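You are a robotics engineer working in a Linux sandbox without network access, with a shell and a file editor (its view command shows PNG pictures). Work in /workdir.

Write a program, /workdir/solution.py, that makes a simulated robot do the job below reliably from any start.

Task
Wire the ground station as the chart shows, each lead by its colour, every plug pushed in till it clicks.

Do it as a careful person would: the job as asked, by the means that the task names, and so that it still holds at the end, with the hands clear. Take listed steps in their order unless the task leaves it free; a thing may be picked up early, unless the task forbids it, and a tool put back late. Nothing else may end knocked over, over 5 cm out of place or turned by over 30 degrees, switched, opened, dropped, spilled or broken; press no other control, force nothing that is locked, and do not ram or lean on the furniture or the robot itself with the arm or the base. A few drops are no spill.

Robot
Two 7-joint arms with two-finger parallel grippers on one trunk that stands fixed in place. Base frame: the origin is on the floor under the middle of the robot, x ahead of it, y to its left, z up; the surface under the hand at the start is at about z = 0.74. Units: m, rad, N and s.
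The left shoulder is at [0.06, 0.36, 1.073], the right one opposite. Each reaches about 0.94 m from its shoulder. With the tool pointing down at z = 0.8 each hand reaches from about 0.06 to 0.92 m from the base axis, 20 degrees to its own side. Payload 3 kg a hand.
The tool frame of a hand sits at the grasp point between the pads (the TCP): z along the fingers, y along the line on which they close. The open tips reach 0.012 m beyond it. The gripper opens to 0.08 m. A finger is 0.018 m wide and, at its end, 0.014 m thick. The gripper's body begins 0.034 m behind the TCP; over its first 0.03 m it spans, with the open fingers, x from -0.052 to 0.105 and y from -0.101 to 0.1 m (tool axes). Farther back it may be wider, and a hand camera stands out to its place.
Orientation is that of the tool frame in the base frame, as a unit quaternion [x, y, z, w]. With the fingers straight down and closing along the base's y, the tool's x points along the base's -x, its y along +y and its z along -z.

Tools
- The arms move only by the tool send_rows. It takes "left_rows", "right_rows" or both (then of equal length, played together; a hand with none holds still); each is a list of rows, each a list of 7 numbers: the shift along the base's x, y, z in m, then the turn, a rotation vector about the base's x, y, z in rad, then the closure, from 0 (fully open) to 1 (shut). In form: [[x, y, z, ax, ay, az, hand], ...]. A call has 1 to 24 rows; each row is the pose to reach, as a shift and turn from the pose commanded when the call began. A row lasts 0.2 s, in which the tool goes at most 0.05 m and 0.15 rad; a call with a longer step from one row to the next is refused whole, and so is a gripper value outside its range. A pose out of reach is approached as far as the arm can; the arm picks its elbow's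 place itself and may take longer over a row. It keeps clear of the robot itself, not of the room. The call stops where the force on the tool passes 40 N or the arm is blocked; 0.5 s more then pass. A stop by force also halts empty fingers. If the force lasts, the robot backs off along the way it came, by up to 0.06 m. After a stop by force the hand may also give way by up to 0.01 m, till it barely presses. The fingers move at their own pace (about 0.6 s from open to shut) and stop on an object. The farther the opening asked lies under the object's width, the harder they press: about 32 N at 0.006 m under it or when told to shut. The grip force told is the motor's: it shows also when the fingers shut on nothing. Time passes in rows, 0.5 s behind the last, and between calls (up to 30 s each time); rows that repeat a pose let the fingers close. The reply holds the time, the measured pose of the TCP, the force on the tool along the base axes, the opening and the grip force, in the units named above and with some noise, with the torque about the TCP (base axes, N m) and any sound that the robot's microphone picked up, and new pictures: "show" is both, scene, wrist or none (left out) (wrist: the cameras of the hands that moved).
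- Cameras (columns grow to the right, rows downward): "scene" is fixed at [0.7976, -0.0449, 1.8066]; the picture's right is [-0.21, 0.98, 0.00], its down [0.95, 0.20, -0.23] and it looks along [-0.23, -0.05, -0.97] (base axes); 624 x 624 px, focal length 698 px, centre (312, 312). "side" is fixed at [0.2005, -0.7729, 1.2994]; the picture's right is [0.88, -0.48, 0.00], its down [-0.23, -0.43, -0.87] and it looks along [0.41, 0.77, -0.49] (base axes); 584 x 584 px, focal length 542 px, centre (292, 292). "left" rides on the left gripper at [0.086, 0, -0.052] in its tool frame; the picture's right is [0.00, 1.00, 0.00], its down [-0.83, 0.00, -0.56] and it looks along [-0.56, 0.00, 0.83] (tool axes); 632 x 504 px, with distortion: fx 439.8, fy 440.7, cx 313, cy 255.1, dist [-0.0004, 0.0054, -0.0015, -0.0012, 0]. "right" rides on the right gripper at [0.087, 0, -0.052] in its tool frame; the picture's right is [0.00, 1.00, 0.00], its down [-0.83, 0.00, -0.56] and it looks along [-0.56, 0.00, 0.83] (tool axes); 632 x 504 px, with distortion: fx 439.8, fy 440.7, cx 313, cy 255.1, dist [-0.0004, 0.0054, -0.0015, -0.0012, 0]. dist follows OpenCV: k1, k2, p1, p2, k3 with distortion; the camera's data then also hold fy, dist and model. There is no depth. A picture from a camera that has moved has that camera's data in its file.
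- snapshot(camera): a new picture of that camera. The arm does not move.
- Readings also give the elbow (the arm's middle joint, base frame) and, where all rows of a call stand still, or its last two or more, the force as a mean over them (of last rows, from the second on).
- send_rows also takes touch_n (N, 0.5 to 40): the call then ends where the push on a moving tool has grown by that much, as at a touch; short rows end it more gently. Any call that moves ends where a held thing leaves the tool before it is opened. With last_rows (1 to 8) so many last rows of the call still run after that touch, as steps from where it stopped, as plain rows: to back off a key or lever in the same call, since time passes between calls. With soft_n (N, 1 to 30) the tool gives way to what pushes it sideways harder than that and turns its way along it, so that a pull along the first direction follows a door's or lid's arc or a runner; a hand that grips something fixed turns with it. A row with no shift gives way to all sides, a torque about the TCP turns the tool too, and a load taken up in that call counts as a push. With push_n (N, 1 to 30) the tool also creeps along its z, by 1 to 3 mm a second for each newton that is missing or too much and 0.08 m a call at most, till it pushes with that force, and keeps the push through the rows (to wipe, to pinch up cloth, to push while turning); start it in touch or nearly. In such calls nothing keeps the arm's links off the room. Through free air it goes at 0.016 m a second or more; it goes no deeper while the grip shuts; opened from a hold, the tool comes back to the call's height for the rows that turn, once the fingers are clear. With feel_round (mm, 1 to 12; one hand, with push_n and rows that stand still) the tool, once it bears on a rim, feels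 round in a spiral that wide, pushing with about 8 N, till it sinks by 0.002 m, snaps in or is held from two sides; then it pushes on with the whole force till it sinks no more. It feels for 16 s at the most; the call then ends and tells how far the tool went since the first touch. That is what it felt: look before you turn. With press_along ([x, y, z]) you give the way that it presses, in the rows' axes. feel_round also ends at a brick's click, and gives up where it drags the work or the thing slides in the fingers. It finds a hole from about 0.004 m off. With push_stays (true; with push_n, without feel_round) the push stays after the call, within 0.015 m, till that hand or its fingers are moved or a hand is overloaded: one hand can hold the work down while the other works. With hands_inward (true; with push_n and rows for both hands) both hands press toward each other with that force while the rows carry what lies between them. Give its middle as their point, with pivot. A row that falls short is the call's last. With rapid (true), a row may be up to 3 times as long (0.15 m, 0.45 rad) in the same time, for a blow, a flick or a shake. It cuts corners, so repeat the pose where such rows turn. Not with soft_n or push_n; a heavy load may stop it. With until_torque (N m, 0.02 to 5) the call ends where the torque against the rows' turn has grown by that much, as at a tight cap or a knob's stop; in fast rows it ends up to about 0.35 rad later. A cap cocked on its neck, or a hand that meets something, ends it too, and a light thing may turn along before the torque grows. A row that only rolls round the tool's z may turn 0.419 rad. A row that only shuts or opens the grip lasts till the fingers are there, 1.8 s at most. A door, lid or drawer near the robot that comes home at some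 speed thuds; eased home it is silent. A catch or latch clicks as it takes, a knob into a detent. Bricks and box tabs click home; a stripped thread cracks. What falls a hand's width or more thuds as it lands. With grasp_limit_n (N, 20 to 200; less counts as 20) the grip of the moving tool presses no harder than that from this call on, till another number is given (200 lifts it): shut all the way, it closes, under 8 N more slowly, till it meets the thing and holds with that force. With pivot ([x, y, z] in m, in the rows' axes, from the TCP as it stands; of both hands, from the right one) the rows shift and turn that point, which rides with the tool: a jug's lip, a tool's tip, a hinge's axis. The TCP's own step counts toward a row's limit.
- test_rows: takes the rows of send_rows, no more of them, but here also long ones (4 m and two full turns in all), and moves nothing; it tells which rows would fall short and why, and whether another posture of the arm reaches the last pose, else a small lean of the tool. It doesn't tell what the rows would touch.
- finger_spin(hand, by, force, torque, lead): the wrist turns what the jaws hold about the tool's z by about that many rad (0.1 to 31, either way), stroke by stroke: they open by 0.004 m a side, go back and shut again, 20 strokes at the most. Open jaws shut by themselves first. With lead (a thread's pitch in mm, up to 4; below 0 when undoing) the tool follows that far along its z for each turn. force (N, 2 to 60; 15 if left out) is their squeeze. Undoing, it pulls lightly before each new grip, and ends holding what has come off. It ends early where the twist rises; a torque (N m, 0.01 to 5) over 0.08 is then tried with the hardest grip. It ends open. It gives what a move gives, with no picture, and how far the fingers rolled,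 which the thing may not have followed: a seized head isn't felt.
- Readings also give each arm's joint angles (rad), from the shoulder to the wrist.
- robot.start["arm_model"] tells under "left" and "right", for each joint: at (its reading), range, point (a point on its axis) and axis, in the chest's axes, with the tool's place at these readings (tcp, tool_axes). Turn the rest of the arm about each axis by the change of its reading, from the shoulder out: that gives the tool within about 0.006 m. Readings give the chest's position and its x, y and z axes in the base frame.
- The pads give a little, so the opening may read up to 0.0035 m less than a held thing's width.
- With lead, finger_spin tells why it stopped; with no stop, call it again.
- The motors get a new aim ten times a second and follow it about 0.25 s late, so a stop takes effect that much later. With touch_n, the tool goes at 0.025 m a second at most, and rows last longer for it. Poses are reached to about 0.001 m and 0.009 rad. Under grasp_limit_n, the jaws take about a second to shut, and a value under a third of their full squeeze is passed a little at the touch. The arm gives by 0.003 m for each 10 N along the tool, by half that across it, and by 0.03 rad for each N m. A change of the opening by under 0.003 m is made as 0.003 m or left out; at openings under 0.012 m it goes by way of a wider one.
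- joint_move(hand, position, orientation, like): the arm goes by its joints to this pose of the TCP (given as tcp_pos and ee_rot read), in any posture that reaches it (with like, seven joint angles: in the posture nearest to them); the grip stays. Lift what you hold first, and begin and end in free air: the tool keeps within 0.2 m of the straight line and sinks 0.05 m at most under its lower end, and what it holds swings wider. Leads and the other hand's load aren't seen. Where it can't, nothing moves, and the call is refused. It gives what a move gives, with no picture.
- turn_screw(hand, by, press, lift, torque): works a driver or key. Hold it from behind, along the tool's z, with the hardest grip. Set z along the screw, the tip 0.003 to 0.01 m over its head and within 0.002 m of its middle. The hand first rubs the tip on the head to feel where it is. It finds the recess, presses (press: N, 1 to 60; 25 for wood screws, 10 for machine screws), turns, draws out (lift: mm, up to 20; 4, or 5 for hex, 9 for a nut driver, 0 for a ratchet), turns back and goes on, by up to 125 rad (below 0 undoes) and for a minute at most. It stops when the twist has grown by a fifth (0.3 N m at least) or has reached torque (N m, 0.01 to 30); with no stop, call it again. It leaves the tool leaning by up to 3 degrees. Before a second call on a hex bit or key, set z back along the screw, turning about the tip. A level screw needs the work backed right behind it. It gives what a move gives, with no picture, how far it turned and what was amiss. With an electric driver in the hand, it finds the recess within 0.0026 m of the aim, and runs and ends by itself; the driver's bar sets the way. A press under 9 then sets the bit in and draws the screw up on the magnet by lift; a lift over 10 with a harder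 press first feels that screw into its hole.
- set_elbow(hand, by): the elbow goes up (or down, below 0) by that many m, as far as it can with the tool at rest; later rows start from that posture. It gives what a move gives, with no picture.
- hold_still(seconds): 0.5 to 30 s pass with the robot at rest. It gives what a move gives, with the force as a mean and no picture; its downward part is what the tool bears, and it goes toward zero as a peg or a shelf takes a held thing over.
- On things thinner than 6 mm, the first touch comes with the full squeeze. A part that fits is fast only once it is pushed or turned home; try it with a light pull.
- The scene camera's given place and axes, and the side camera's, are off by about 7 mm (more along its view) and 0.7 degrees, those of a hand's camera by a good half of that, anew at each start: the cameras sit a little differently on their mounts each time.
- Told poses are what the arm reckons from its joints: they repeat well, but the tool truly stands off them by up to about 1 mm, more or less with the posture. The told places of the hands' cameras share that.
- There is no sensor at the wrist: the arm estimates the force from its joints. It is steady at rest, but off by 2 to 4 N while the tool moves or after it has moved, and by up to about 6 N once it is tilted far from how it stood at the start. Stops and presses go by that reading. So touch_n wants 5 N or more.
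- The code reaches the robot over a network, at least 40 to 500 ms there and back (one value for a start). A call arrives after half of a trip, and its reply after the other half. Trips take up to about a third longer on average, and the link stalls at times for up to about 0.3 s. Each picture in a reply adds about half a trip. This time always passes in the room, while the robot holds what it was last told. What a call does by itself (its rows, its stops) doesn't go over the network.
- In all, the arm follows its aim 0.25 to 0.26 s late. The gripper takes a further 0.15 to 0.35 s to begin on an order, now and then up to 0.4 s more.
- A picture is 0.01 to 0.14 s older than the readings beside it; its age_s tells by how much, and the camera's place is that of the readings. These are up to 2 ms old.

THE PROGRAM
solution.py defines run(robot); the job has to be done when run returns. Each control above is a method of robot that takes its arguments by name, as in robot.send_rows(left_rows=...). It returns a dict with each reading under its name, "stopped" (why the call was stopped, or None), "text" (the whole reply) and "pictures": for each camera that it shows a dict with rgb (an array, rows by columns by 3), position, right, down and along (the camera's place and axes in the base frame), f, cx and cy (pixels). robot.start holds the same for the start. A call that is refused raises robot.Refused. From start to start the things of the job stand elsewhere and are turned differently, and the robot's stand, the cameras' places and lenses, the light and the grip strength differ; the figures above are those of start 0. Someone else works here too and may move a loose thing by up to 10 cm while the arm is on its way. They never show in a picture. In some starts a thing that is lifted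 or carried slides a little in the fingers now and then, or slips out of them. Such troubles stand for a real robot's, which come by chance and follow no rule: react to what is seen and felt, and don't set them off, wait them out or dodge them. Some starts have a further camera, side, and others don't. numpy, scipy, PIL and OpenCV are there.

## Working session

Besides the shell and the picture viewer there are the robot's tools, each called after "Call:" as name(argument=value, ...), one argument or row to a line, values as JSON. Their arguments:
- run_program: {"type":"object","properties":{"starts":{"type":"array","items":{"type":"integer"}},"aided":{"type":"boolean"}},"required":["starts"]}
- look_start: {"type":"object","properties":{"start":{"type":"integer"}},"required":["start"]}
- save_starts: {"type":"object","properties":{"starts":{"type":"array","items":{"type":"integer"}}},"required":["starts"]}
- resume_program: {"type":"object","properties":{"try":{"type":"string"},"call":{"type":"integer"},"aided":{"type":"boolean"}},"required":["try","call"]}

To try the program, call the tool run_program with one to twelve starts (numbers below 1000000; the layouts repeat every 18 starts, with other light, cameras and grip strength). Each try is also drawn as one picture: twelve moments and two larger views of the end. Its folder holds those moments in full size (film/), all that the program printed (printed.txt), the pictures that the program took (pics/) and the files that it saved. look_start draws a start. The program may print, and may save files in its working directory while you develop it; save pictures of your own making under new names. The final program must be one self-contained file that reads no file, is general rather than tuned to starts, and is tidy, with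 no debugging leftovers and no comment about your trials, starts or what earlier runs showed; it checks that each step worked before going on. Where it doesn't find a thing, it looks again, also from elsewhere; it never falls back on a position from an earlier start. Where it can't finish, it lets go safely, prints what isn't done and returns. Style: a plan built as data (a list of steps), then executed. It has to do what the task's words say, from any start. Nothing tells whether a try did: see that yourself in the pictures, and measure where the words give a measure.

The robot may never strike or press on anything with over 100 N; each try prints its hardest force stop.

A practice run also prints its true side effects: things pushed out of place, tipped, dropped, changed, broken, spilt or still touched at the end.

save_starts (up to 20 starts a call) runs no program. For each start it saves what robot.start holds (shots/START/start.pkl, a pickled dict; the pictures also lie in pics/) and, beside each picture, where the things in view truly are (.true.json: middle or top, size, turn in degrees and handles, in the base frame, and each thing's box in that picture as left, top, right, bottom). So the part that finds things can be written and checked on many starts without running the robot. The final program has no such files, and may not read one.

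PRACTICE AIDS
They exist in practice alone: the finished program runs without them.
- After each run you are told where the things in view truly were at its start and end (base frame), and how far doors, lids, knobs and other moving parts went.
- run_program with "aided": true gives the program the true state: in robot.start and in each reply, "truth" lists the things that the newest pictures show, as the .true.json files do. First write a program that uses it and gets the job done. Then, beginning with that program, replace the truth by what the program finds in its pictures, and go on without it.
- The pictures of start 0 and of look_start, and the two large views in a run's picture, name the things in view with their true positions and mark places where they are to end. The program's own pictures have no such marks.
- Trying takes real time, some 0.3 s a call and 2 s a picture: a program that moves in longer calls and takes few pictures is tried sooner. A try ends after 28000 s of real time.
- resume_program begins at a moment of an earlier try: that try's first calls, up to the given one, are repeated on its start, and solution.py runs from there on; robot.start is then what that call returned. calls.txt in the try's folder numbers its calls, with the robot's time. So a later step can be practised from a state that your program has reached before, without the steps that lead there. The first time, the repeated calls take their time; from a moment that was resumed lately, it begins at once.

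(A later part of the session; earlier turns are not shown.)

```bash
cd /workdir && cat src/g_grips.py src/h_order.py src/m_arms.py
```

```text
# ---------------------------------------------------------------- reach, room and grips

# The hand in its tool frame: the nearly shut fingers and their roots, the body, the flange and the camera.
HAND_SKIN = np.vstack([box_skin([-0.009, -0.030, -0.008], [0.009, 0.030, 0.012]),
                       box_skin([-0.011, -0.046, -0.036], [0.011, 0.046, -0.016]),
                       box_skin([-0.022, -0.101, -0.050], [0.022, 0.101, -0.035]),
                       box_skin([-0.032, -0.104, -0.100], [0.032, 0.104, -0.050]),
                       box_skin([-0.052, -0.045, -0.130], [0.045, 0.045, -0.043], 0.009),
                       box_skin([0.062, -0.022, -0.085], [0.106, 0.022, -0.034])])
FINGER_TIP = 0.012
GRIP_OPENING = 0.024
SHOULDERS = {hand: np.array([0.06, 0.36 * SIDE[hand], 1.073]) for hand in HANDS}
LONGEST_STRETCH, TIGHTEST_FOLD = 0.70, 0.32
PARKED = {hand: np.array([0.42, 0.50 * SIDE[hand], 1.10, 0.0, deg(-10)]) for hand in HANDS}

# `offset` is how far behind the middle of the plug's body the lead is held. The shut fingers come down at `entry`,
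# which lies beside `pose` where a raised cable has to be pushed away first. A direct grip can go on to the socket.
Grip = namedtuple("Grip", "cost hand plug offset pose entry opening direct crowded")


def turn_for(hand, yaw):
    """The same heading, as the yaw that suits a hand's wrist."""
    return wrap(yaw + SIDE[hand] * deg(30)) - SIDE[hand] * deg(30)


def strain(hand, pose):
    """A cost for how far a pose stretches or folds the arm; infinite if it is out of reach."""
    wrist = pose[:3] - 0.207 * tool_axes(*pose[3:])[:, 2] - SHOULDERS[hand]
    radius, outward = np.hypot(*wrist[:2]), SIDE[hand] * pose[1]
    stretch = np.hypot(radius - 0.088, wrist[2])
    twist = SIDE[hand] * (pose[3] - np.arctan2(wrist[1], wrist[0]))
    if stretch > LONGEST_STRETCH or not deg(-195) < twist < deg(97) or outward < -0.22:
        return np.inf
    return 3 * max(stretch - 0.6, 0) + 40 * max(TIGHTEST_FOLD - radius, 0) + max(0.1 - outward, 0)


def parking_strain(station, hand):
    """The strain of taking a plug that lies at each parking spot."""
    return np.array([strain(hand, station.pose(u, v, 0.015, 0, deg(3))) for u, v, _ in PARKING])


def clearance(station, boxes, pose):
    """The gap between the hand and the nearest of these boxes."""
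    points = station.to_local(HAND_SKIN @ tool_axes(*pose[3:]).T + pose[:3])
    points = points[points[:, 0] > boxes[:, 0, 0].min() - 0.01, None]
    return np.maximum(boxes[:, 0] - points, points - boxes[:, 1]).max(axis=2).min(initial=0.01)


def obstacles(filled):
    """The station's boxes, with those of the plugs in these sockets and of their cables' stiff beginnings."""
    return np.array([*STATION_BOXES, *[[[-length, socket.v - half, 0.0], [0.0, socket.v + half, SOCKET_HEIGHT + half]]
                                       for socket in filled for length, half in ((0.040, 0.006), (0.056, 0.002))]])


def seat(station, socket, depth=0.0):
    """A plug's pose on a socket's axis: home, or this far short of that."""
    return station.pose(-PLUG_HALF_LENGTH - depth, socket.v, SOCKET_HEIGHT)


def raised(pose, height):
    return pose + [0, 0, height, 0, 0]


def moved(pose, forward, left=0.0):
    """A pose shifted along and across its own heading."""
    return pose + [*(forward * heading(pose[3]) + left * heading(pose[3] + np.pi / 2)), 0, 0]


def grip_poses(station, plug, tail):
    """Ways to take a lead by a plug or its tail, as (cost, offset, hand pose, opening, whether it faces the pin)."""
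    on_body = ((0.0025, 0.0), (0.0055, 0.3)), (0, 18, -18), GRIP_OPENING
    on_tail = ((0.0008, 0.0),), (0, 18, -18, 36, -36), 0.016
    places = [(cost, offset, moved(plug, -offset), *on_body) for offset, cost in ((0.002, 0), (0.007, 0.2), (0.012, 0.6))]
    places += [(2.6 + 0.08 * index, 0.032 + 0.008 * index, tail[index], *on_tail) for index in range(1, len(tail) - 1)]
    for cost, offset, spot, heights, skews, opening in places:
        for (tip, tip_cost), skew, pitch, flip in itertools.product(heights, deg(skews), deg([3, 11]), (0, np.pi)):
            z = station.origin[2] + tip + FINGER_TIP * np.cos(pitch) + 0.009 * np.sin(pitch)
            pose = np.array([*spot[:2], z, wrap(spot[3] + skew + flip), pitch])
            yield (cost + tip_cost + 2.3 * (abs(skew) + pitch), offset, pose, opening + 0.016 * abs(np.tan(skew)),
                   offset < PLUG_HALF_LENGTH and not flip)


def straddles(grip, plugs):
    """Whether one of these plugs would be under or between the open fingers."""
    body = grid(np.linspace(-0.020, PLUG_HALF_LENGTH, 8), [-0.005, 0.005], [0.0])
    room = [0.010, grip.opening / 2 + 0.015, np.inf]
    return any((np.abs(Frame(grip.pose[:3], grip.pose[3]).to_local(place(plug, body))) < room).all(axis=1).any()
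               for plug in plugs)


def crowding(taken, station, grip):
    """Poses to come down at, each with a cost for other cables that would get between the fingers or under them."""
    floor, half = station.origin[2], grip.opening / 2
    tip = grip.pose[2] - FINGER_TIP - floor
    hover = 0.0155 if grip.offset < 0.045 else 0.009
    along = np.linspace(-0.011, 0.011, 8)

    def share(at, across, heights):
        points = Frame(np.array([*at[:2], floor]), at[3]).to_base(grid(along, across, heights))
        return taken(points.reshape(-1, len(heights), 3)).any(axis=1).mean()

    between = np.linspace(-half - 0.001, half + 0.001, 10)
    under = np.outer([-1, 1], half + np.linspace(0.002, 0.015, 5)).ravel()
    low = (30 * share(grip.pose, between, [tip + 0.003, hover - 0.002])
           + (40 if tip < 0.004 else 6) * share(grip.pose, under, [max(tip + 0.002, 0.0028)]))
    for aside in (0.0, 0.010, -0.010, 0.020, -0.020, 0.028, -0.028):
        entry = raised(moved(grip.pose, 0, aside), hover - tip)
        high = 20 * share(entry, np.linspace(-0.016, 0.016, 12), np.arange(hover + 0.002, 0.046, 0.004))
        yield low + high + 25 * abs(aside), entry


def held_plug(grip, pose):
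    """Where a plug that was taken by its body is, with the hand at this pose, if it hasn't slipped."""
    hand = np.array([*pose[:4], pose[4] - grip.pose[4] + grip.plug[4]])
    return np.array([*place(hand, [grip.offset, 0, grip.plug[2] - grip.pose[2]]), *hand[3:]])


def hand_pose_for(pose, plug, goal):
    """The hand pose that brings a held plug to a level goal. A slight tilt stays, with the pin's tip on line."""
    turned = pose + [0, 0, 0, wrap(goal[3] - pose[3]), -np.sign(plug[4]) * max(abs(plug[4]) - deg(1), 0)]
    tip = [PLUG_HALF_LENGTH + 0.012, 0, 0]
    held = (place(plug, tip) - pose[:3]) @ tool_axes(*pose[3:])
    turned[:3] = place(goal, tip) - tool_axes(*turned[3:]) @ held
    return turned


# ---------------------------------------------------------------- the order of the work

# Where a plug may be laid down, as (u, v, yaw).
PARKING = grid(np.arange(-0.26, -0.09, 0.02), np.arange(-0.47, 0.48, 0.013), [0.0])


def mates(wiring):
    """For each socket, the one that takes the other end of the same lead."""
    return {socket: other for socket, other in itertools.permutations(wiring, 2) if wiring[socket] == wiring[other]}


def loop(socket, other):
    """Where the cable from one socket to another comes to lie, as (u, v)."""
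    span, t = other.v - socket.v, np.linspace(0, 1, 80)
    depth = np.sqrt(max(0.58 - 3.2 * span ** 2, 0))
    return np.column_stack([-0.04 - depth * t * (1 - t), socket.v + span * t * t * (3 - 2 * t)])


def covering(spots, cable):
    """How likely a loop, which may swing to either side, is to come down on or around these spots."""
    us, vs = cable[np.argsort(cable[:, 1])].T
    inside = spots[:, 0] > np.interp(spots[:, 1], vs, us, np.inf, np.inf)
    gaps = distance_matrix(spots[:, :2] * [1, 0.33], cable * [1, 0.33]).min(axis=1)
    return np.maximum(inside, np.interp(gaps, [0.01, 0.036], [1, 0]) ** 2)


def cramping(spots):
    """A cost for plugs at these spots lying too near the station for the hand to be turned to them."""
    u, _, yaw = spots.T
    return np.interp(u + 0.104 * np.sin(np.clip(np.abs(yaw) - deg(12), 0, np.pi / 2)), [-0.048, -0.032], [0, 4])


def burial(spots, cable):
    """A cost for the plug at the beginning of a loop, and its half of the loop, being in the way at these spots."""
    half = cable[:len(cable) // 2]
    nearness = np.exp(-(np.linalg.norm(spots[:, None, :2] - half, axis=2) / 0.025) ** 2)
    beside = np.interp(np.abs(spots[:, 1] - cable[0, 1]), [0.045, 0.065], [1, 0])
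    return ((nearness * np.interp(half[:, 0], [-0.17, -0.07], [1.5, 2.5])).max(axis=1)
            + beside * np.interp(spots[:, 0], [-0.075, -0.05], [0, 4]))


def dragged(spots, socket):
    """Where plugs at these spots are drawn to, and how they turn, when their other end goes into a socket."""
    anchor = np.array([-0.12, socket.v])
    way = spots[:, :2] - anchor
    length = np.linalg.norm(way, axis=1)
    return np.column_stack([anchor + way * (0.38 / np.maximum(length, 0.38))[:, None],
                            np.maximum(np.abs(spots[:, 2]), np.interp(length, [0.28, 0.38], [0, deg(70)]))])


def twisting(lead):
    """A cost for a plug lying only this far on its own side of the plug at the other end."""
    return np.clip(3 - 55 * lead, 0, 3)


def closeness(goal):
    """A cost for each parking spot's distance from a goal."""
    return 20 * np.linalg.norm(PARKING[:, :2] - goal, axis=1)


class Layout:
    """How the loose leads lie, and what it would cost to bring each plug to its socket.

    A plug that is carried over a cable which lies on its own lead hooks the two together, and they pull
    at each other the more, the farther apart they belong. So leads go from the top down, and a plug that
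    would be buried or fenced in by an earlier lead is laid aside first.

    A plug's costs are arrays over its places: first where it lies, then each parking spot.
    """

    def __init__(self, scene, plugs, wiring):
        self.wiring, self.mate = wiring, mates(wiring)
        self.spots = {socket: np.array([*scene.station.to_local(plug[:3])[:2], wrap(plug[3] - scene.station.yaw)])
                      for socket, plug in plugs.items()}
        self.courses = {colour: scene.course(colour) for colour in {wiring[socket] for socket in plugs}}
        self.stacked = {pair: places for pair in itertools.permutations(self.courses, 2)
                        if (places := scene.crossings(*pair))}
        self.hindrance = functools.cache(self.hindrance)

    def places(self, socket):
        return np.vstack([self.spots[socket], PARKING])

    def in_the_way(self, colour, starts, ends):
        """Whether a lead lies on the straight ways between these points."""
        ways = starts + np.linspace(0.1, 1, 40)[:, None, None] * (ends - starts)
        return cKDTree(self.courses[colour]).query(ways)[0].min(axis=0) < 0.007

    def own_half(self, socket):
        """Points on the half of a lead that ends in a socket's plug."""
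        course = self.courses[self.wiring[socket]]
        ends = [self.spots[end][:2] for end in (socket, self.mate[socket]) if end in self.spots]
        return np.vstack([ends[0], course[distance_matrix(course, ends).argmin(axis=1) == 0]])

    def apart(self, socket, other):
        """Whether two sockets' leads belong side by side, with neither reaching across the other."""
        spans = np.sort([[end.v, self.mate[end].v] for end in (socket, other)])
        return spans[:, 0].max() > spans[:, 1].min()

    def hooking(self, socket, end):
        """A cost for a socket's lead being hooked to the cable that comes out of another socket."""
        low, high = sorted([socket.v, self.mate[socket].v])
        return 0.8 + 25 * max(low - end.v, end.v - high, 0) + 4 * self.apart(socket, end)

    def hindrance(self, socket, end):
        """What the cable for the socket `end` adds to the cost of wiring a socket.

        The first is for while it lies loose, the second for once it is in, and the third for once it is in
        and the socket's plug has been dragged along by its other end.
        """
        colour, upper, cable = self.wiring[socket], self.wiring[end], loop(end, self.mate[end])
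        places, lying, tangle = self.places(socket), 0.0, 0.0
        vs = places[:, 1]
        if (upper, colour) in self.stacked:
            hooked = self.in_the_way(upper, places[:, :2], np.array([-0.06, socket.v]))
            lying = 0.4 + hooked * (1 + min(self.hooking(socket, leg) for leg in (end, self.mate[end])) / 2)
        if upper != colour:
            under = np.append(covering(self.own_half(socket), cable).max(), covering(PARKING, cable))
            tangle = self.hooking(socket, end) * under * ((vs - end.v) * (socket.v - end.v) < 0)
        if end in self.spots and self.apart(socket, end):
            beyond = vs - self.spots[end][1]
            tangle[1:] += 2 * ((beyond * (vs - end.v) < 0) | (beyond * beyond[0] < 0))[1:]
        return lying, tangle + burial(places, cable), tangle + burial(dragged(places, self.mate[socket]), cable)

    def hardship(self, socket, filled):
        """The cost of wiring a socket when these are filled."""
        places, drawn = self.places(socket), self.mate[socket] in filled
        return (cramping(dragged(places, self.mate[socket]) if drawn else places)
                + sum(self.hindrance(socket, end)[(end in filled) * (1 + drawn)] for end in SOCKETS))

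    def parking(self, socket):
        """The cost of bringing a socket's plug to each parking spot."""
        colour, spot = self.wiring[socket], self.spots[socket][:2]
        cost = 5 * np.linalg.norm(PARKING[:, :2] - spot, axis=1) + 25 * np.maximum(-0.22 - PARKING[:, 0], 0)
        for other, course in self.courses.items():
            if other != colour:
                cost += 2.5 * np.exp(-(cKDTree(course).query(PARKING[:, :2])[0] / 0.025) ** 2)
                if (other, colour) in self.stacked or (colour, other) not in self.stacked:
                    cost += (4 if (other, colour) in self.stacked else 2) * self.in_the_way(other, spot, PARKING[:, :2])
        return cost

    def handing_over(self, socket, filled):
        """The cost of each parking spot for a plug that is to be taken anew there and wired next."""
        other = self.mate[socket]
        lead = (PARKING[:, 1] - self.spots[other][1]) * np.sign(socket.v - other.v) if other in self.spots else 1.0
        return self.parking(socket) + self.hardship(socket, filled)[1:] + twisting(lead)

    def order(self, filled, moving):
        """The leads in the best order, each as its empty sockets in order and the spots to lay its plugs aside at.

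        `moving` gives for each socket a further cost of laying its plug aside at each parking spot.
        """
        moving = {socket: np.append(0, moving[socket] + self.parking(socket)) for socket in self.spots}

        def effort(sockets, done):
            found = [socket for socket in sockets if socket in self.spots]
            costs = [moving[socket] + self.hardship(socket, done.union(sockets[:sockets.index(socket)]))
                     for socket in found]
            table = costs[0] if found else np.zeros(1)
            if len(found) == 2:
                side, (first, second) = np.sign(found[0].v - found[1].v), (self.places(end)[:, 1] for end in found)
                table = (table[:, None] + twisting(side * (first[:, None] - second))
                         + costs[1] + twisting(side * (found[0].v - second)))
            chosen = zip(found, np.unravel_index(table.argmin(), table.shape))
            return (table.min() + 0.2 * (len(sockets) - len(found)) * (len(SOCKETS) - len(done)),
                    {socket: tuple(PARKING[index - 1, :2]) for socket, index in chosen if index})

        @functools.cache
        def best(done):
            empty = [socket for socket in SOCKETS if socket not in done]
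            begun = [(socket,) for socket in empty if self.mate[socket] in done]
            choices = []
            for sockets in begun or [(socket, self.mate[socket]) for socket in empty]:
                (cost, goals), (later, rest) = effort(sockets, done), best(done.union(sockets))
                choices.append((cost + later, ((sockets, goals), *rest)))
            return min(choices, key=lambda choice: choice[0], default=(0.0, ()))

        return best(frozenset(filled))[1]

    def stages(self, filled, moving):
        """The same order, each lead with the plugs that have to be laid aside by then, and where."""
        stages = []
        for sockets, goals in self.order(filled, moving):
            stages.append((sockets, []))
            due = next((moves for ends, moves in stages for socket, end in itertools.product(goals, ends)
                        if self.hindrance(socket, end)[1][0] > 0.3), stages[-1][1])
            # The plug that moves away from the other goes first.
            due += sorted(goals.items(), key=lambda move: ((self.spots[move[0]][1] - move[1][1])
                                                           * (move[0].v - self.mate[move[0]].v)))
        return stages

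    def clasps(self):
        """Plugs that unhook two leads which belong apart, each with the place between the other's plugs to lay it."""
        for (upper, lower), places in self.stacked.items():
            own, others = ([end for end in self.spots if self.wiring[end] == colour] for colour in (upper, lower))
            # Of the two, the one that lies on top nearest to the plugs can be lifted off the other.
            foremost = max(u for u, _ in places) > max(u for u, _ in self.stacked.get((lower, upper), [(np.inf, 0)]))
            if foremost and len(others) == 2 and self.apart(own[0], others[0]):
                middle = np.mean([self.spots[end][:2] for end in others], axis=0)
                yield min(own, key=lambda end: np.linalg.norm(self.spots[end][:2] - middle)), tuple(middle)


# ---------------------------------------------------------------- arms

class Arms:
    """Moves the two hands along paths of poses and keeps the newest readings."""

    ROW_TIME, ROW_TURN, CALL_ROWS = 0.2, 0.11, 24

    def __init__(self, robot):
        self.robot = robot
        self.reply = robot.start
        self.mount = {hand: np.zeros(6) for hand in HANDS}
        self.closure = {hand: 1 - min(self.opening(hand), OPEN) / OPEN for hand in HANDS}
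        self.pose = {hand: np.zeros(5) for hand in HANDS}
        self.aim = {}
        for hand in HANDS:
            self.adopt_reading(hand, 0.0)

    def tcp(self, hand):
        return np.asarray(self.reply[f"{hand}_tcp_pos"], float)

    def axes(self, hand):
        return Rotation.from_quat(self.reply[f"{hand}_ee_rot"]).as_matrix()

    def force(self, hand):
        return np.asarray(self.reply[f"{hand}_force"], float)

    def opening(self, hand):
        return self.reply[f"{hand}_width"]

    def heard_click(self):
        return any(sound in str(self.reply.get("heard")) for sound in ("snap", "click"))

    def view(self, hand):
        if hand not in self.reply.get("pictures", {}):
            self.reply = {**self.reply, "pictures": self.robot.snapshot(camera=hand)["pictures"]}
        return View(self.reply, hand, self.mount[hand])

    def reading(self, hand, near_yaw):
        """The measured pose, with its yaw in the turn nearest to the one given."""
        axes = self.axes(hand)
        yaw = near_yaw + wrap(np.arctan2(-axes[0, 1], axes[1, 1]) - near_yaw)
        return np.array([*self.tcp(hand), yaw, np.arctan2(axes[:, 2] @ heading(yaw), -axes[2, 2])])

    def adopt_reading(self, hand, near_yaw):
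        self.pose[hand] = self.reading(hand, near_yaw)
        self.aim[hand] = self.axes(hand)

    def send(self, poses, **options):
        """Play one call of poses for each hand named; tell why it was stopped, if it was."""
        for hand, path in poses.items():
            options[f"{hand}_rows"] = [
                [*map(float, pose[:3] - self.pose[hand][:3]),
                 *map(float, Rotation.from_matrix(tool_axes(*pose[3:]) @ self.aim[hand].T).as_rotvec()),
                 float(self.closure[hand])] for pose in path]
        self.reply = self.robot.send_rows(**options)
        # Rows count from the commanded pose. Where the hand isn't there, the reading is the better guess of it.
        for hand, path in poses.items():
            goal, axes = path[-1], tool_axes(*path[-1][3:])
            if (self.reply["stopped"] or np.linalg.norm(self.tcp(hand) - goal[:3]) > 0.0014
                    or Rotation.from_matrix(self.axes(hand) @ axes.T).magnitude() > 0.015):
                self.adopt_reading(hand, (self.pose[hand][3] + goal[3]) / 2)
            else:
                self.pose[hand], self.aim[hand] = goal.copy(), axes
        return self.reply["stopped"]

    def spread(self, hand, waypoints, speed):
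        """The poses, one a row, that lead a hand through the waypoints."""
        poses, last = [], self.pose[hand]
        for goal in waypoints:
            change = goal - last
            count = int(np.ceil(max(np.linalg.norm(change[:3]) / (speed * self.ROW_TIME),
                                    np.linalg.norm(change[3:]) / self.ROW_TURN, 1e-6)))
            poses += [last + change * (i + 1) / count for i in range(count)]
            last = goal
        return poses

    def move(self, paths, speed=0.2, look=False, rest=1, **options):
        """Lead each hand named through its waypoints; tell why that was stopped, if it was."""
        poses = {hand: self.spread(hand, waypoints, speed) for hand, waypoints in paths.items()}
        count = max(map(len, poses.values())) + rest
        poses = {hand: path + [path[-1]] * (count - len(path)) for hand, path in poses.items()}
        for first in range(0, count, self.CALL_ROWS):
            show = {"show": "wrist"} if look and first + self.CALL_ROWS >= count else {}
            stopped = self.send({hand: path[first:first + self.CALL_ROWS] for hand, path in poses.items()},
                                **show, **options)
            for hand, path in poses.items():
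                miss = self.pose[hand] - path[:first + self.CALL_ROWS][-1]
                if np.linalg.norm(miss[:3]) > 0.008 or np.linalg.norm(miss[3:]) > 0.03:
                    stopped = stopped or "the hand fell short"
            if stopped:
                return stopped
        return None

    def feel(self, hand, waypoints, limit=10, look=False):
        """Lead a hand slowly through waypoints, as far as it meets less than that force; tell whether it got through."""
        return not self.move({hand: waypoints}, speed=0.06, look=look, touch_n=limit)

    def unwind(self, hand, pose):
        """Bring an arm that has wound itself up to a pose in free air, in its first posture; tell whether it had."""
        if np.abs(self.reply[f"{hand}_joint angles"])[[2, 4]].max() < 0.9:
            return False
        self.reply = self.robot.joint_move(
            hand=hand, position=pose[:3].tolist(), like=list(self.robot.start[f"{hand}_joint angles"]),
            orientation=Rotation.from_matrix(tool_axes(*pose[3:])).as_quat().tolist())
        self.adopt_reading(hand, pose[3])
        return True

    def set_opening(self, hand, opening):
        """Set the opening that the fingers go to during the next move."""
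        self.closure[hand] = 1 - opening / OPEN

    def grip(self, hand, opening):
        """Bring the fingers to an opening, with the hand at rest."""
        self.set_opening(hand, opening)
        self.move({hand: [self.pose[hand]]}, rest=2)
```

```bash
cd /workdir && cat src/p_job.py src/z_main.py
```

```text
# ---------------------------------------------------------------- the job

class Job:
    """The robot at the station, with what it has learnt and done so far."""

    CLEAR_HEIGHT = 0.080    # of the tool, with a held plug above the ones that are in
    STAND_OFF = 0.045       # of a plug from its seat, where it is measured in the fingers
    PUSHES = (24.0, 27.0, 30.0)
    LAST_PUSH = 18.0        # after the click, to be sure that the plug is right home

    def __init__(self, robot):
        self.arms = Arms(robot)
        self.station, self.reach = {}, {}
        self.wiring, self.mate = {}, {}
        self.filled = set()
        self.loose, self.plugs = {}, {}
        self.layout = None
        self.laid_aside = Counter()
        self.failed_grips = []
        self.shifts = self.misses = 0

    # ---- getting to know the station

    def look_both(self, poses):
        """Both hands' views from these poses. High over the table, the arms' postures are put in order as well."""
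        paths = {hand: [poses[hand]] for hand in HANDS}
        self.arms.move(paths, look=True)
        if any([self.arms.unwind(hand, poses[hand]) for hand in HANDS if poses[hand][2] > TABLE_Z + 0.35]):
            self.arms.move(paths, look=True)
        return {hand: self.arms.view(hand) for hand in HANDS}

    def mirrored(self, u, v, w, yaw=0, pitch=0, shift=0.0):
        """A pose for each hand, on its own side of the station; angles in degrees."""
        return {hand: self.station[hand].pose(u, shift + v * SIDE[hand], w, deg(yaw) * SIDE[hand], deg(pitch))
                for hand in HANDS}

    def locate_station(self):
        for x, y, pitch in ((0.50, 0.20, -3), (0.45, 0.17, 12), (0.45, 0.28, -15), (0.55, 0.30, 10)):
            views = self.look_both({hand: np.array([x, y * SIDE[hand], 1.08, 0, deg(pitch)]) for hand in HANDS})
            if station := find_station(list(views.values())):
                self.station = {hand: station for hand in HANDS}
                return
        raise Trouble("the station wasn't found")

    def calibrate_cameras(self):
        views, fits = [], dict.fromkeys(HANDS)
        for places in (((-0.12, 0.16, 0.30, 0, 28), (-0.10, 0.16, 0.17, -28, 18), (-0.10, 0.17, 0.17, 28, 18),
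                        (-0.07, 0.20, 0.14, 0, 10)),
                       ((-0.08, 0.17, 0.14, 0, 10, -0.09), (-0.08, 0.17, 0.14, 0, 10, 0.09))):
            views += [self.look_both(self.mirrored(*where)) for where in places]
            fits = {hand: fits[hand] or calibrate([pair[hand] for pair in views], self.station[hand]) for hand in HANDS}
            if all(fits.values()):
                for hand in HANDS:
                    self.arms.mount[hand], self.station[hand] = fits[hand]
                    self.reach[hand] = parking_strain(self.station[hand], hand)
                return
        raise Trouble("the sockets weren't seen well enough")

    def study_chart(self):
        views = []
        for where in ((-0.12, 0.16, 0.31, 0, 34), (-0.10, 0.18, 0.28, -15, 38), (-0.08, 0.16, 0.30, 0, 36, 0.08),
                      (-0.08, 0.16, 0.30, 0, 36, -0.08)):
            views += self.look_both(self.mirrored(*where)).values()
            if wiring := read_chart(views, self.station["left"]):
                self.wiring, self.mate = wiring, mates(wiring)
                return
        raise Trouble("the chart couldn't be read")

    # ---- finding a plug

    def sight(self, view):
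        return Sight(view, self.station[view.hand], [*self.filled, *self.loose])

    def survey(self, needed):
        """Look at the table from above and find the loose plugs.

        It is looked at from more places while a needed colour's plugs are missing, and after each miss of a plug.
        """
        empty = [socket for socket in SOCKETS if socket not in {*self.filled, *self.loose}]
        sights, self.plugs = [], {}
        for hand in HANDS:
            self.arms.set_opening(hand, GRIP_OPENING)
        for where in ((-0.165, 0.21, 0.36, 0, -22), (-0.06, 0.38, 0.30, 0, -10), (-0.13, 0.19, 0.24, 0, -18, 0.12),
                      (-0.13, 0.19, 0.24, 0, -18, -0.12)):
            sights += [self.sight(view) for view in self.look_both(self.mirrored(*where)).values()]
            scene, complete = Scene(sights, self.station["left"]), True
            for socket in empty:
                wanted = 1 + (self.mate[socket] in empty)
                found = [plug for plug, _ in scene.plugs(self.wiring[socket])[:wanted]]
                complete &= len(found) == wanted or self.wiring[socket] not in needed
                if found:
                    self.plugs[socket] = self.plug_for(socket, found)
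            if complete and len(sights) > 2 * self.misses:
                break
        self.layout = Layout(scene, self.plugs, self.wiring)
        return scene

    def plug_for(self, socket, plugs):
        """Of a lead's loose plugs, the one that goes to this socket without crossing the other."""
        left = np.cross(UP, heading(self.station["left"].yaw) + 0.5 * sum(heading(plug[3]) for plug in plugs))
        return max(plugs, key=lambda plug: plug[:3] @ left * (socket.v - self.mate[socket].v))

    def look_closely(self, scene, colour, plug, hand):
        """The scene with a close view of a plug added, and the plug in it; None if it has gone."""
        station, boxes = self.station[hand], obstacles(self.filled)
        middle = place(plug, [-0.012, 0, 0])
        poses = [moved(np.array([*middle[:2], station.origin[2] + height, yaw, deg(3)]), -0.013)
                 for turn in deg([0, 180, 30, -30, 150, -150, 60, -60, 90, -90]) for height in (0.085, 0.125, 0.165)
                 for yaw in [turn_for(hand, plug[3] + turn)]]
        pose = next((pose for pose in poses if strain(hand, pose) < np.inf and clearance(station, boxes, pose) > 0.008),
                    self.arms.pose[hand])
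        if self.approach(hand, pose, look=True):
            return None
        sight = self.sight(self.arms.view(hand))
        near = [found for found, _ in sight.plugs(colour) if np.linalg.norm(found[:2] - plug[:2]) < 0.012]
        return (Scene([sight, *scene.sights], station), near[0]) if near else None

    def approach(self, hand, pose, look=False):
        """Bring a hand to a pose from above while the other gets out of its way; tell why that was stopped."""
        idle = HANDS[hand == "left"]
        over = raised(pose, max(self.station[hand].origin[2] + 0.18 - pose[2], 0))
        return self.arms.move({hand: [over, pose], idle: [PARKED[idle]]}, look=look)

    # ---- taking hold and letting go

    def can_seat(self, hand, socket, pitch=deg(3)):
        """The cost of a hand's reaching a socket; infinite if it can't."""
        return strain(hand, seat(self.station[hand], socket) + [0, 0, 0.009, 0, pitch])

    def choose_grip(self, scene, socket, plug, hands, to_seat):
        """The best grip on a plug or its tail for these hands (or None), and the test for other leads around it."""
        colour, boxes = self.wiring[socket], obstacles(self.filled)
        tail = scene.tail(colour, plug)
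        taken = scene.clutter(colour, plug, tail)
        plug = np.array([*plug[:4], 0.0])
        neighbours = [other for other in self.plugs.values() if np.linalg.norm(other[:2] - plug[:2]) > 0.011]
        options = []
        for hand in hands:
            for cost, offset, pose, opening, facing in grip_poses(self.station[hand], plug, tail):
                pose[3] = turn_for(hand, pose[3])
                seating = self.can_seat(hand, socket, pose[4]) if facing and to_seat else np.inf
                cost += strain(hand, pose) + 0.15 * abs(pose[3]) + min(seating, 2.0 + self.shifts)
                cost += 30 * max(-0.15 - SIDE[hand] * plug[1], 0)
                cost += sum(3 * np.exp(-np.linalg.norm((pose - failed) / [0.02, 0.02, 0.01, 1, 1]))
                            for failed in self.failed_grips)
                options.append(Grip(cost, hand, plug, offset, pose, pose, opening, seating < np.inf, False))
        best = None
        for grip in sorted((grip for grip in options if grip.cost < np.inf), key=lambda grip: grip.cost):
            station = self.station[grip.hand]
            if best and grip.cost >= best.cost:
                break
            if straddles(grip, neighbours):
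                grip = grip._replace(cost=grip.cost + 4)
            for extra, entry in crowding(taken, station, grip):
                if ((not best or grip.cost + extra < best.cost)
                        and all(clearance(station, boxes, pose) > 0.003 for pose in (grip.pose, entry))):
                    best = grip._replace(cost=grip.cost + extra, entry=entry, crowded=extra > 0.5)
        return best, taken

    def above(self, hand, pose, height):
        """A pose brought to this height over the table."""
        return np.array([*pose[:2], self.station[hand].origin[2] + height, *pose[3:]])

    def take(self, grip):
        """Come down with shut fingers, part them over a grip and take hold. Gives the grip as it was made, or None."""
        arms, hand = self.arms, grip.hand
        arms.set_opening(hand, 0.0)
        over = self.above(hand, grip.entry, self.CLEAR_HEIGHT)
        if arms.move({hand: [raised(over, max(arms.pose[hand][2] - over[2], 0)), over]}, speed=0.1):
            return None
        hover = raised(grip.pose, grip.entry[2] - grip.pose[2])
        if not arms.feel(hand, [grip.entry, hover]):
            arms.feel(hand, [raised(hover, arms.pose[hand][2] + 0.003 - hover[2])])
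        arms.grip(hand, grip.opening)
        arms.feel(hand, [raised(grip.pose, height) for height in np.linspace(0.004, 0, 5)], limit=7)
        pose = arms.pose[hand]
        if np.linalg.norm((pose - grip.pose)[:2]) > 0.003 or pose[2] - grip.plug[2] > FINGER_TIP + 0.0025:
            return None
        arms.grip(hand, 0.0)
        return grip._replace(pose=pose) if self.holds(grip) else None

    def holds(self, grip):
        low, high = (0.0095, 0.0132) if grip.offset < PLUG_HALF_LENGTH else (0.001, 0.005)
        return low < self.arms.opening(grip.hand) < high

    def let_go(self, hand, opening=GRIP_OPENING, wary=True):
        """Open the fingers and rise. If wary, feel for a cable that hangs on a finger, and give way to it."""
        arms = self.arms
        arms.grip(hand, opening)
        for limit in (8, 9, 11, 14):
            if arms.feel(hand, [self.above(hand, arms.pose[hand], 0.22 if wary else self.CLEAR_HEIGHT)], limit):
                break
            pull = arms.force(hand) * [1, 1, 0]
            goal = arms.pose[hand] + [*(0.03 * pull / max(np.linalg.norm(pull), 3)), 0, 0]
            if clearance(self.station[hand], obstacles(self.filled), goal) > 0.005:
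                arms.feel(hand, [goal], limit)
        if not wary:
            arms.move({hand: [self.above(hand, arms.pose[hand], 0.14)]}, speed=0.12, rest=0)

    def fetch(self, socket, to_seat):
        """Look for a socket's plug and take hold of its lead. Gives the grip and the test for other leads, or None."""
        colour = self.wiring[socket]
        scene = self.survey([colour])
        if socket not in self.plugs:
            raise Trouble(f"no loose {colour} plug was found")
        plug = self.plugs[socket]
        grip, _ = self.choose_grip(scene, socket, plug, HANDS, to_seat)
        hand = grip.hand if grip else max(HANDS, key=lambda hand: SIDE[hand] * plug[1])
        self.misses += 1
        if not (closer := self.look_closely(scene, colour, plug, hand)):
            return None
        grip, taken = self.choose_grip(closer[0], socket, closer[1], [hand], to_seat)
        if not grip:
            return None
        if not (made := self.take(grip)):
            self.failed_grips.append(grip.pose)
            self.let_go(hand, grip.opening)
            return None
        self.misses = 0
        return made, taken

    # ---- moving a plug to where it can be taken

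    def free_spot(self, socket, grip, taken, costs):
        """The hand pose that lays a held plug at a parking spot with room, given a cost for each spot."""
        hand, plug, station, boxes = grip.hand, grip.plug, self.station[grip.hand], obstacles(self.filled)
        # A plug that is held far from its body, or lies under another cable, can only be drawn straight back.
        axis = np.linspace(place(plug, [PLUG_HALF_LENGTH, 0, 0]), [*grip.pose[:2], plug[2]], 60)
        covered = grip.offset > PLUG_HALF_LENGTH and taken(axis + grid([0], [0], [0.002, 0.008, 0.014])[:, None]).any()
        rigid = grip.offset < 0.06 and not covered
        behind = (axis[-1] - axis[0]) / np.linalg.norm(axis[-1] - axis[0])
        turns = wrap(station.yaw + deg(np.array([-20, 0, 20])) - plug[3]) if rigid else [0.0]
        options = []
        for turn, (spot, cost) in itertools.product(turns, zip(PARKING[:, :2], costs)):
            goal = np.array([*station.to_base([*spot, PLUG_HALF_WIDTH]), plug[3] + turn, 0.0])
            pose = grip.pose + [0, 0, 0, turn, 0]
            pose[:2] = goal[:2] + Frame(np.zeros(3), turn).to_base(grip.pose[:3] - plug[:3])[:2]
            way = goal[:3] - plug[:3]
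            cost += strain(hand, pose) + 0.5 * abs(turn) + 60 * max(0.03 - np.linalg.norm(way), 0)
            if not rigid:
                cost += 60 * (abs(way @ np.cross(UP, behind)) + max(0.04 + 0.03 * covered - way @ behind, 0))
            if self.mate[socket] in self.filled:
                anchor = place(seat(station, self.mate[socket]), [BOOT_END, 0, 0])
                cost += 100 * max(np.linalg.norm(place(goal, [BOOT_END, 0, 0]) - anchor) - 0.33, 0)
            options.append((cost, pose, goal))
        best = (np.inf, grip.pose)
        around = grid(np.linspace(-0.03, 0.03, 16), np.linspace(-0.036, 0.036, 25), [-0.002])
        for cost, pose, goal in sorted(options, key=lambda option: option[0]):
            if cost >= best[0]:
                break
            cost += 30 * taken(place(goal, around)).mean()
            regrip = np.array([*goal[:2], goal[2] + 0.009, wrap(goal[3]), deg(3)])
            if (cost < best[0] and min(clearance(station, boxes, pose), clearance(station, boxes, regrip)) > 0.008
                    and all(clearance(station, boxes, passed) > 0.002
                            for passed in self.arms.spread(hand, self.shift_path(hand, pose), 0.15))):
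                best = (cost, pose)
        return best[1]

    def shift_path(self, hand, goal):
        """Waypoints that lift a held lead a little, draw it away from the station and bring it over a goal."""
        start, back = self.arms.pose[hand], -heading(self.station[hand].yaw)
        way = (goal - start)[:3]
        up = raised(start, max(way[2] + 0.018, 0))
        height = max(up[2] - goal[2], min(0.25 * abs(way @ np.cross(UP, back)), 0.05))
        turning = up + [*(max(way @ back, 0) * back), 0, 0]
        return [up, turning, raised(turning, goal[2] + height - up[2]), raised(goal, height)]

    def shift(self, socket, grip, taken, costs):
        """Draw a held plug out from where it lies, lay it down in the open and let go; tell whether it got there."""
        arms, hand = self.arms, grip.hand
        self.shifts += 1
        goal = self.free_spot(socket, grip, taken, costs)
        arrived = arms.feel(hand, self.shift_path(hand, goal)) and self.holds(grip)
        # It is let go a little over the table, so that no cable gets pinched under it.
        sinking = arms.pose[hand][2] - goal[2] - (0.005 if arrived else 0.018)
        if sinking > 0.002:
            arms.feel(hand, [raised(arms.pose[hand], -sinking)], limit=7)
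        self.let_go(hand, grip.opening, wary=bool(self.filled))
        return arrived

    def lay_aside(self, socket, goal):
        """Move a plug to a goal on the table, or as near to it as there is room."""
        self.shifts = 0
        self.laid_aside[socket] += 1
        for _ in range(3):
            if hold := self.fetch(socket, to_seat=False):
                if self.shift(socket, *hold, closeness(goal) + np.minimum(*self.reach.values())):
                    return
                break
        raise Trouble(f"the {self.wiring[socket]} plug couldn't be laid aside")

    def hand_over(self, socket, grip, taken, costs):
        """Lay a held plug where a hand can take it by its body and bring it to its socket."""
        reach = np.minimum(*[self.reach[hand] + self.can_seat(hand, socket) for hand in HANDS])
        self.shift(socket, grip, taken, costs + reach)

    def stages(self):
        """The work that is left as the leads last lay: sockets to wire, and plugs to lay aside before them."""
        reach = np.minimum(*self.reach.values())
        moving = {socket: reach + 0.8 + 2 * self.laid_aside[socket] ** 2 for socket in SOCKETS}
        clasps = [(socket, goal) for socket, goal in self.layout.clasps() if self.laid_aside[socket] < 2]
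        return [((), clasps), *self.layout.stages({*self.filled, *self.loose}, moving)]

    # ---- seating a plug

    def ready_pose(self, socket, grip):
        """The hand pose that holds a plug in front of its socket."""
        return hand_pose_for(grip.pose, held_plug(grip, grip.pose), seat(self.station[grip.hand], socket, self.STAND_OFF))

    def carry(self, socket, grip):
        """Bring a held plug from the table to the front of its socket; tell whether it got there."""
        hand, station = grip.hand, self.station[grip.hand]
        ready = self.ready_pose(socket, grip)
        up = self.above(hand, self.arms.pose[hand], self.CLEAR_HEIGHT)
        back = up - [*(max(station.to_local(up[:3])[0] + 0.06, 0) * heading(station.yaw)), 0, 0]
        return (self.arms.feel(hand, [up, back, self.above(hand, ready, self.CLEAR_HEIGHT), ready], look=True)
                and self.holds(grip))

    def measure_held(self, socket, grip):
        """The hand pose that takes the plug home as it now sits in the fingers, or None if there is none."""
        arms, hand, station = self.arms, grip.hand, self.station[grip.hand]
        pose = arms.reading(hand, station.yaw)
        plug, seen = fit_raised_plug(arms.view(hand), self.wiring[socket], held_plug(grip, pose), HELD)
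        home = hand_pose_for(pose, plug, seat(station, socket))
        fits = seen > WELL_SEEN and abs(plug[4]) < deg(25) and strain(hand, moved(home, -0.005)) < np.inf
        return home if fits and clearance(station, obstacles(self.filled), home) > 0 else None

    def push_home(self, socket, grip):
        """Push a plug that is held in front of its socket in, till it clicks; then let go. Tell whether it did."""
        arms, hand = self.arms, grip.hand
        way, pin = heading(self.station[hand].yaw), PIN_LENGTH[socket.kind]
        for push in self.PUSHES:
            home = self.measure_held(socket, grip) if self.holds(grip) else None
            if home is None:
                break
            ready = moved(home, -self.STAND_OFF)
            arms.feel(hand, [moved(home, -pin - 0.017), moved(home, -pin - 0.005)])
            arms.move({hand: [arms.pose[hand]]}, rest=3, push_n=push, feel_round=4, press_along=way.tolist())
            if arms.heard_click():
                self.filled.add(socket)
                arms.move({hand: [arms.pose[hand]]}, rest=5, push_n=self.LAST_PUSH, press_along=way.tolist())
                self.let_go(hand, wary=grip.crowded)
                return True
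            arms.feel(hand, [moved(arms.pose[hand], -0.02), ready], limit=25, look=True)
        return False

    def put_back(self, socket, grip, taken):
        """Lay down a plug that didn't go in, if it is still held, and let go."""
        if self.holds(grip):
            pose = np.array([*self.arms.pose[grip.hand][:2], grip.pose[2], self.arms.pose[grip.hand][3], grip.pose[4]])
            goal = (-0.18, self.station[grip.hand].to_local(pose[:3])[1])
            self.hand_over(socket, grip._replace(pose=pose, plug=held_plug(grip, pose)), taken, closeness(goal) / 4)
        else:
            self.let_go(grip.hand)

    def wire(self, socket):
        """Bring the plug that the chart asks for into a socket."""
        self.shifts = 0
        for _ in range(6):
            if not (hold := self.fetch(socket, to_seat=True)):
                continue
            if not hold[0].direct:
                self.hand_over(socket, *hold, self.layout.handing_over(socket, self.filled))
            elif self.carry(socket, hold[0]) and self.push_home(socket, hold[0]):
                return
            else:
                self.put_back(socket, *hold)
        raise Trouble(f"the {self.wiring[socket]} plug didn't go into {socket.name}")

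    def reseat(self, socket):
        """Take a plug that stands loose in its socket and push it in anew."""
        hand, plug = self.loose.pop(socket)
        pose = raised(moved(plug, -0.002), 0.0085) + [0, 0, 0, 0, deg(3) - plug[4]]
        grip = Grip(0.0, hand, plug, 0.002, pose, raised(pose, 0.012), GRIP_OPENING, True, False)
        self.approach(hand, self.above(hand, pose, 0.14))
        if self.take(grip):
            self.arms.feel(hand, [moved(pose, -0.02), self.ready_pose(socket, grip)], limit=25, look=True)
            if self.push_home(socket, grip):
                return
        self.put_back(socket, grip._replace(pose=raised(pose, PLUG_HALF_WIDTH - SOCKET_HEIGHT),
                                            plug=raised(plug, PLUG_HALF_WIDTH - SOCKET_HEIGHT)),
                      lambda points: np.zeros(len(points)))
        raise Trouble(f"the {self.wiring[socket]} plug didn't go back into {socket.name}")

    def inspect(self):
        """Look down on every socket, and note those whose plug is missing or not home."""
        self.loose = {}
        self.arms.move({hand: [pose] for hand, pose in self.mirrored(-0.08, 0.2, 0.22).items()})
        for groups in ((SOCKETS[:3], SOCKETS[5:8]), (SOCKETS[3:5], SOCKETS[8:])):
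            views = self.look_both({hand: self.station[hand].pose(-0.02, np.mean([s.v for s in group]), 0.17, 0, deg(-10))
                                    for hand, group in zip(HANDS, groups)})
            for hand, group in zip(HANDS, groups):
                for socket in group:
                    home = seat(self.station[hand], socket)
                    plug, seen = fit_raised_plug(views[hand], self.wiring[socket], home, SEATED)
                    short = (home - plug)[:3] @ heading(home[3])
                    print("INSPECT", SOCKETS.index(socket), socket in self.filled, round(seen, 3), ((plug - home) * [1e3, 1e3, 1e3, 57, 57]).round(1))
                    if seen < WELL_SEEN or not -0.004 < short < 0.002:
                        self.filled.discard(socket)
                    if seen > WELL_SEEN and socket not in self.filled:
                        self.loose[socket] = (hand, plug)
        self.arms.move({hand: [raised(self.arms.pose[hand], 0.05)] for hand in HANDS})
        if len(self.filled) < len(SOCKETS):
            raise Trouble("not every plug is home")

    def withdraw(self):
        self.arms.move({hand: [raised(self.arms.pose[hand], max(TABLE_Z + 0.2 - self.arms.pose[hand][2], 0)), PARKED[hand]]
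                        for hand in HANDS})


# ---------------------------------------------------------------- the plan

Step = namedtuple("Step", "action arguments", defaults=[()])
SETTING_UP = (Step("locate_station"), Step("calibrate_cameras"), Step("study_chart"))
LOOK = Step("survey", (COLOURS,))
MOST_STEPS, MOST_FAILURES = 120, 3


def purpose(step):
    return step.action, step.arguments[:1]


def make_plan(job, failures):
    """The steps that fill every empty socket, from how the leads last lay, with the looks that check the work."""
    groups = [[Step("reseat", (socket,)) for socket in job.loose]]
    for sockets, moves in job.stages():
        groups += [[Step("lay_aside", move) for move in moves], [Step("wire", (socket,)) for socket in sockets]]
    groups = [[step for step in group if failures[purpose(step)] < MOST_FAILURES] for group in groups]
    return [step for group in groups if group for step in (*group, LOOK)] + [Step("inspect")]


def execute(job, step):
    """Carry out a step; tell whether it worked."""
    try:
        getattr(job, step.action)(*step.arguments)
    except (Trouble, job.arms.robot.Refused) as trouble:
        print(f"Step {step.action} failed: {trouble}")
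        return False
    return True


def run(robot):
    job, failures = Job(robot), Counter()
    plan = [LOOK] if all(execute(job, step) for step in SETTING_UP) else []
    for _ in range(MOST_STEPS):
        if not plan:
            break
        step = plan.pop(0)
        if not execute(job, step):
            failures[purpose(step)] += 1
            plan = [LOOK] if failures[purpose(step)] <= MOST_FAILURES else []
        elif step == LOOK:
            # Leads move one another, so the rest of the plan is made anew from each look at the table.
            plan = make_plan(job, failures)
    job.withdraw()
    missing = [socket.name for socket in SOCKETS if socket not in job.filled]
    print("Not wired: " + ", ".join(missing) if missing else "All plugs are in.")
```

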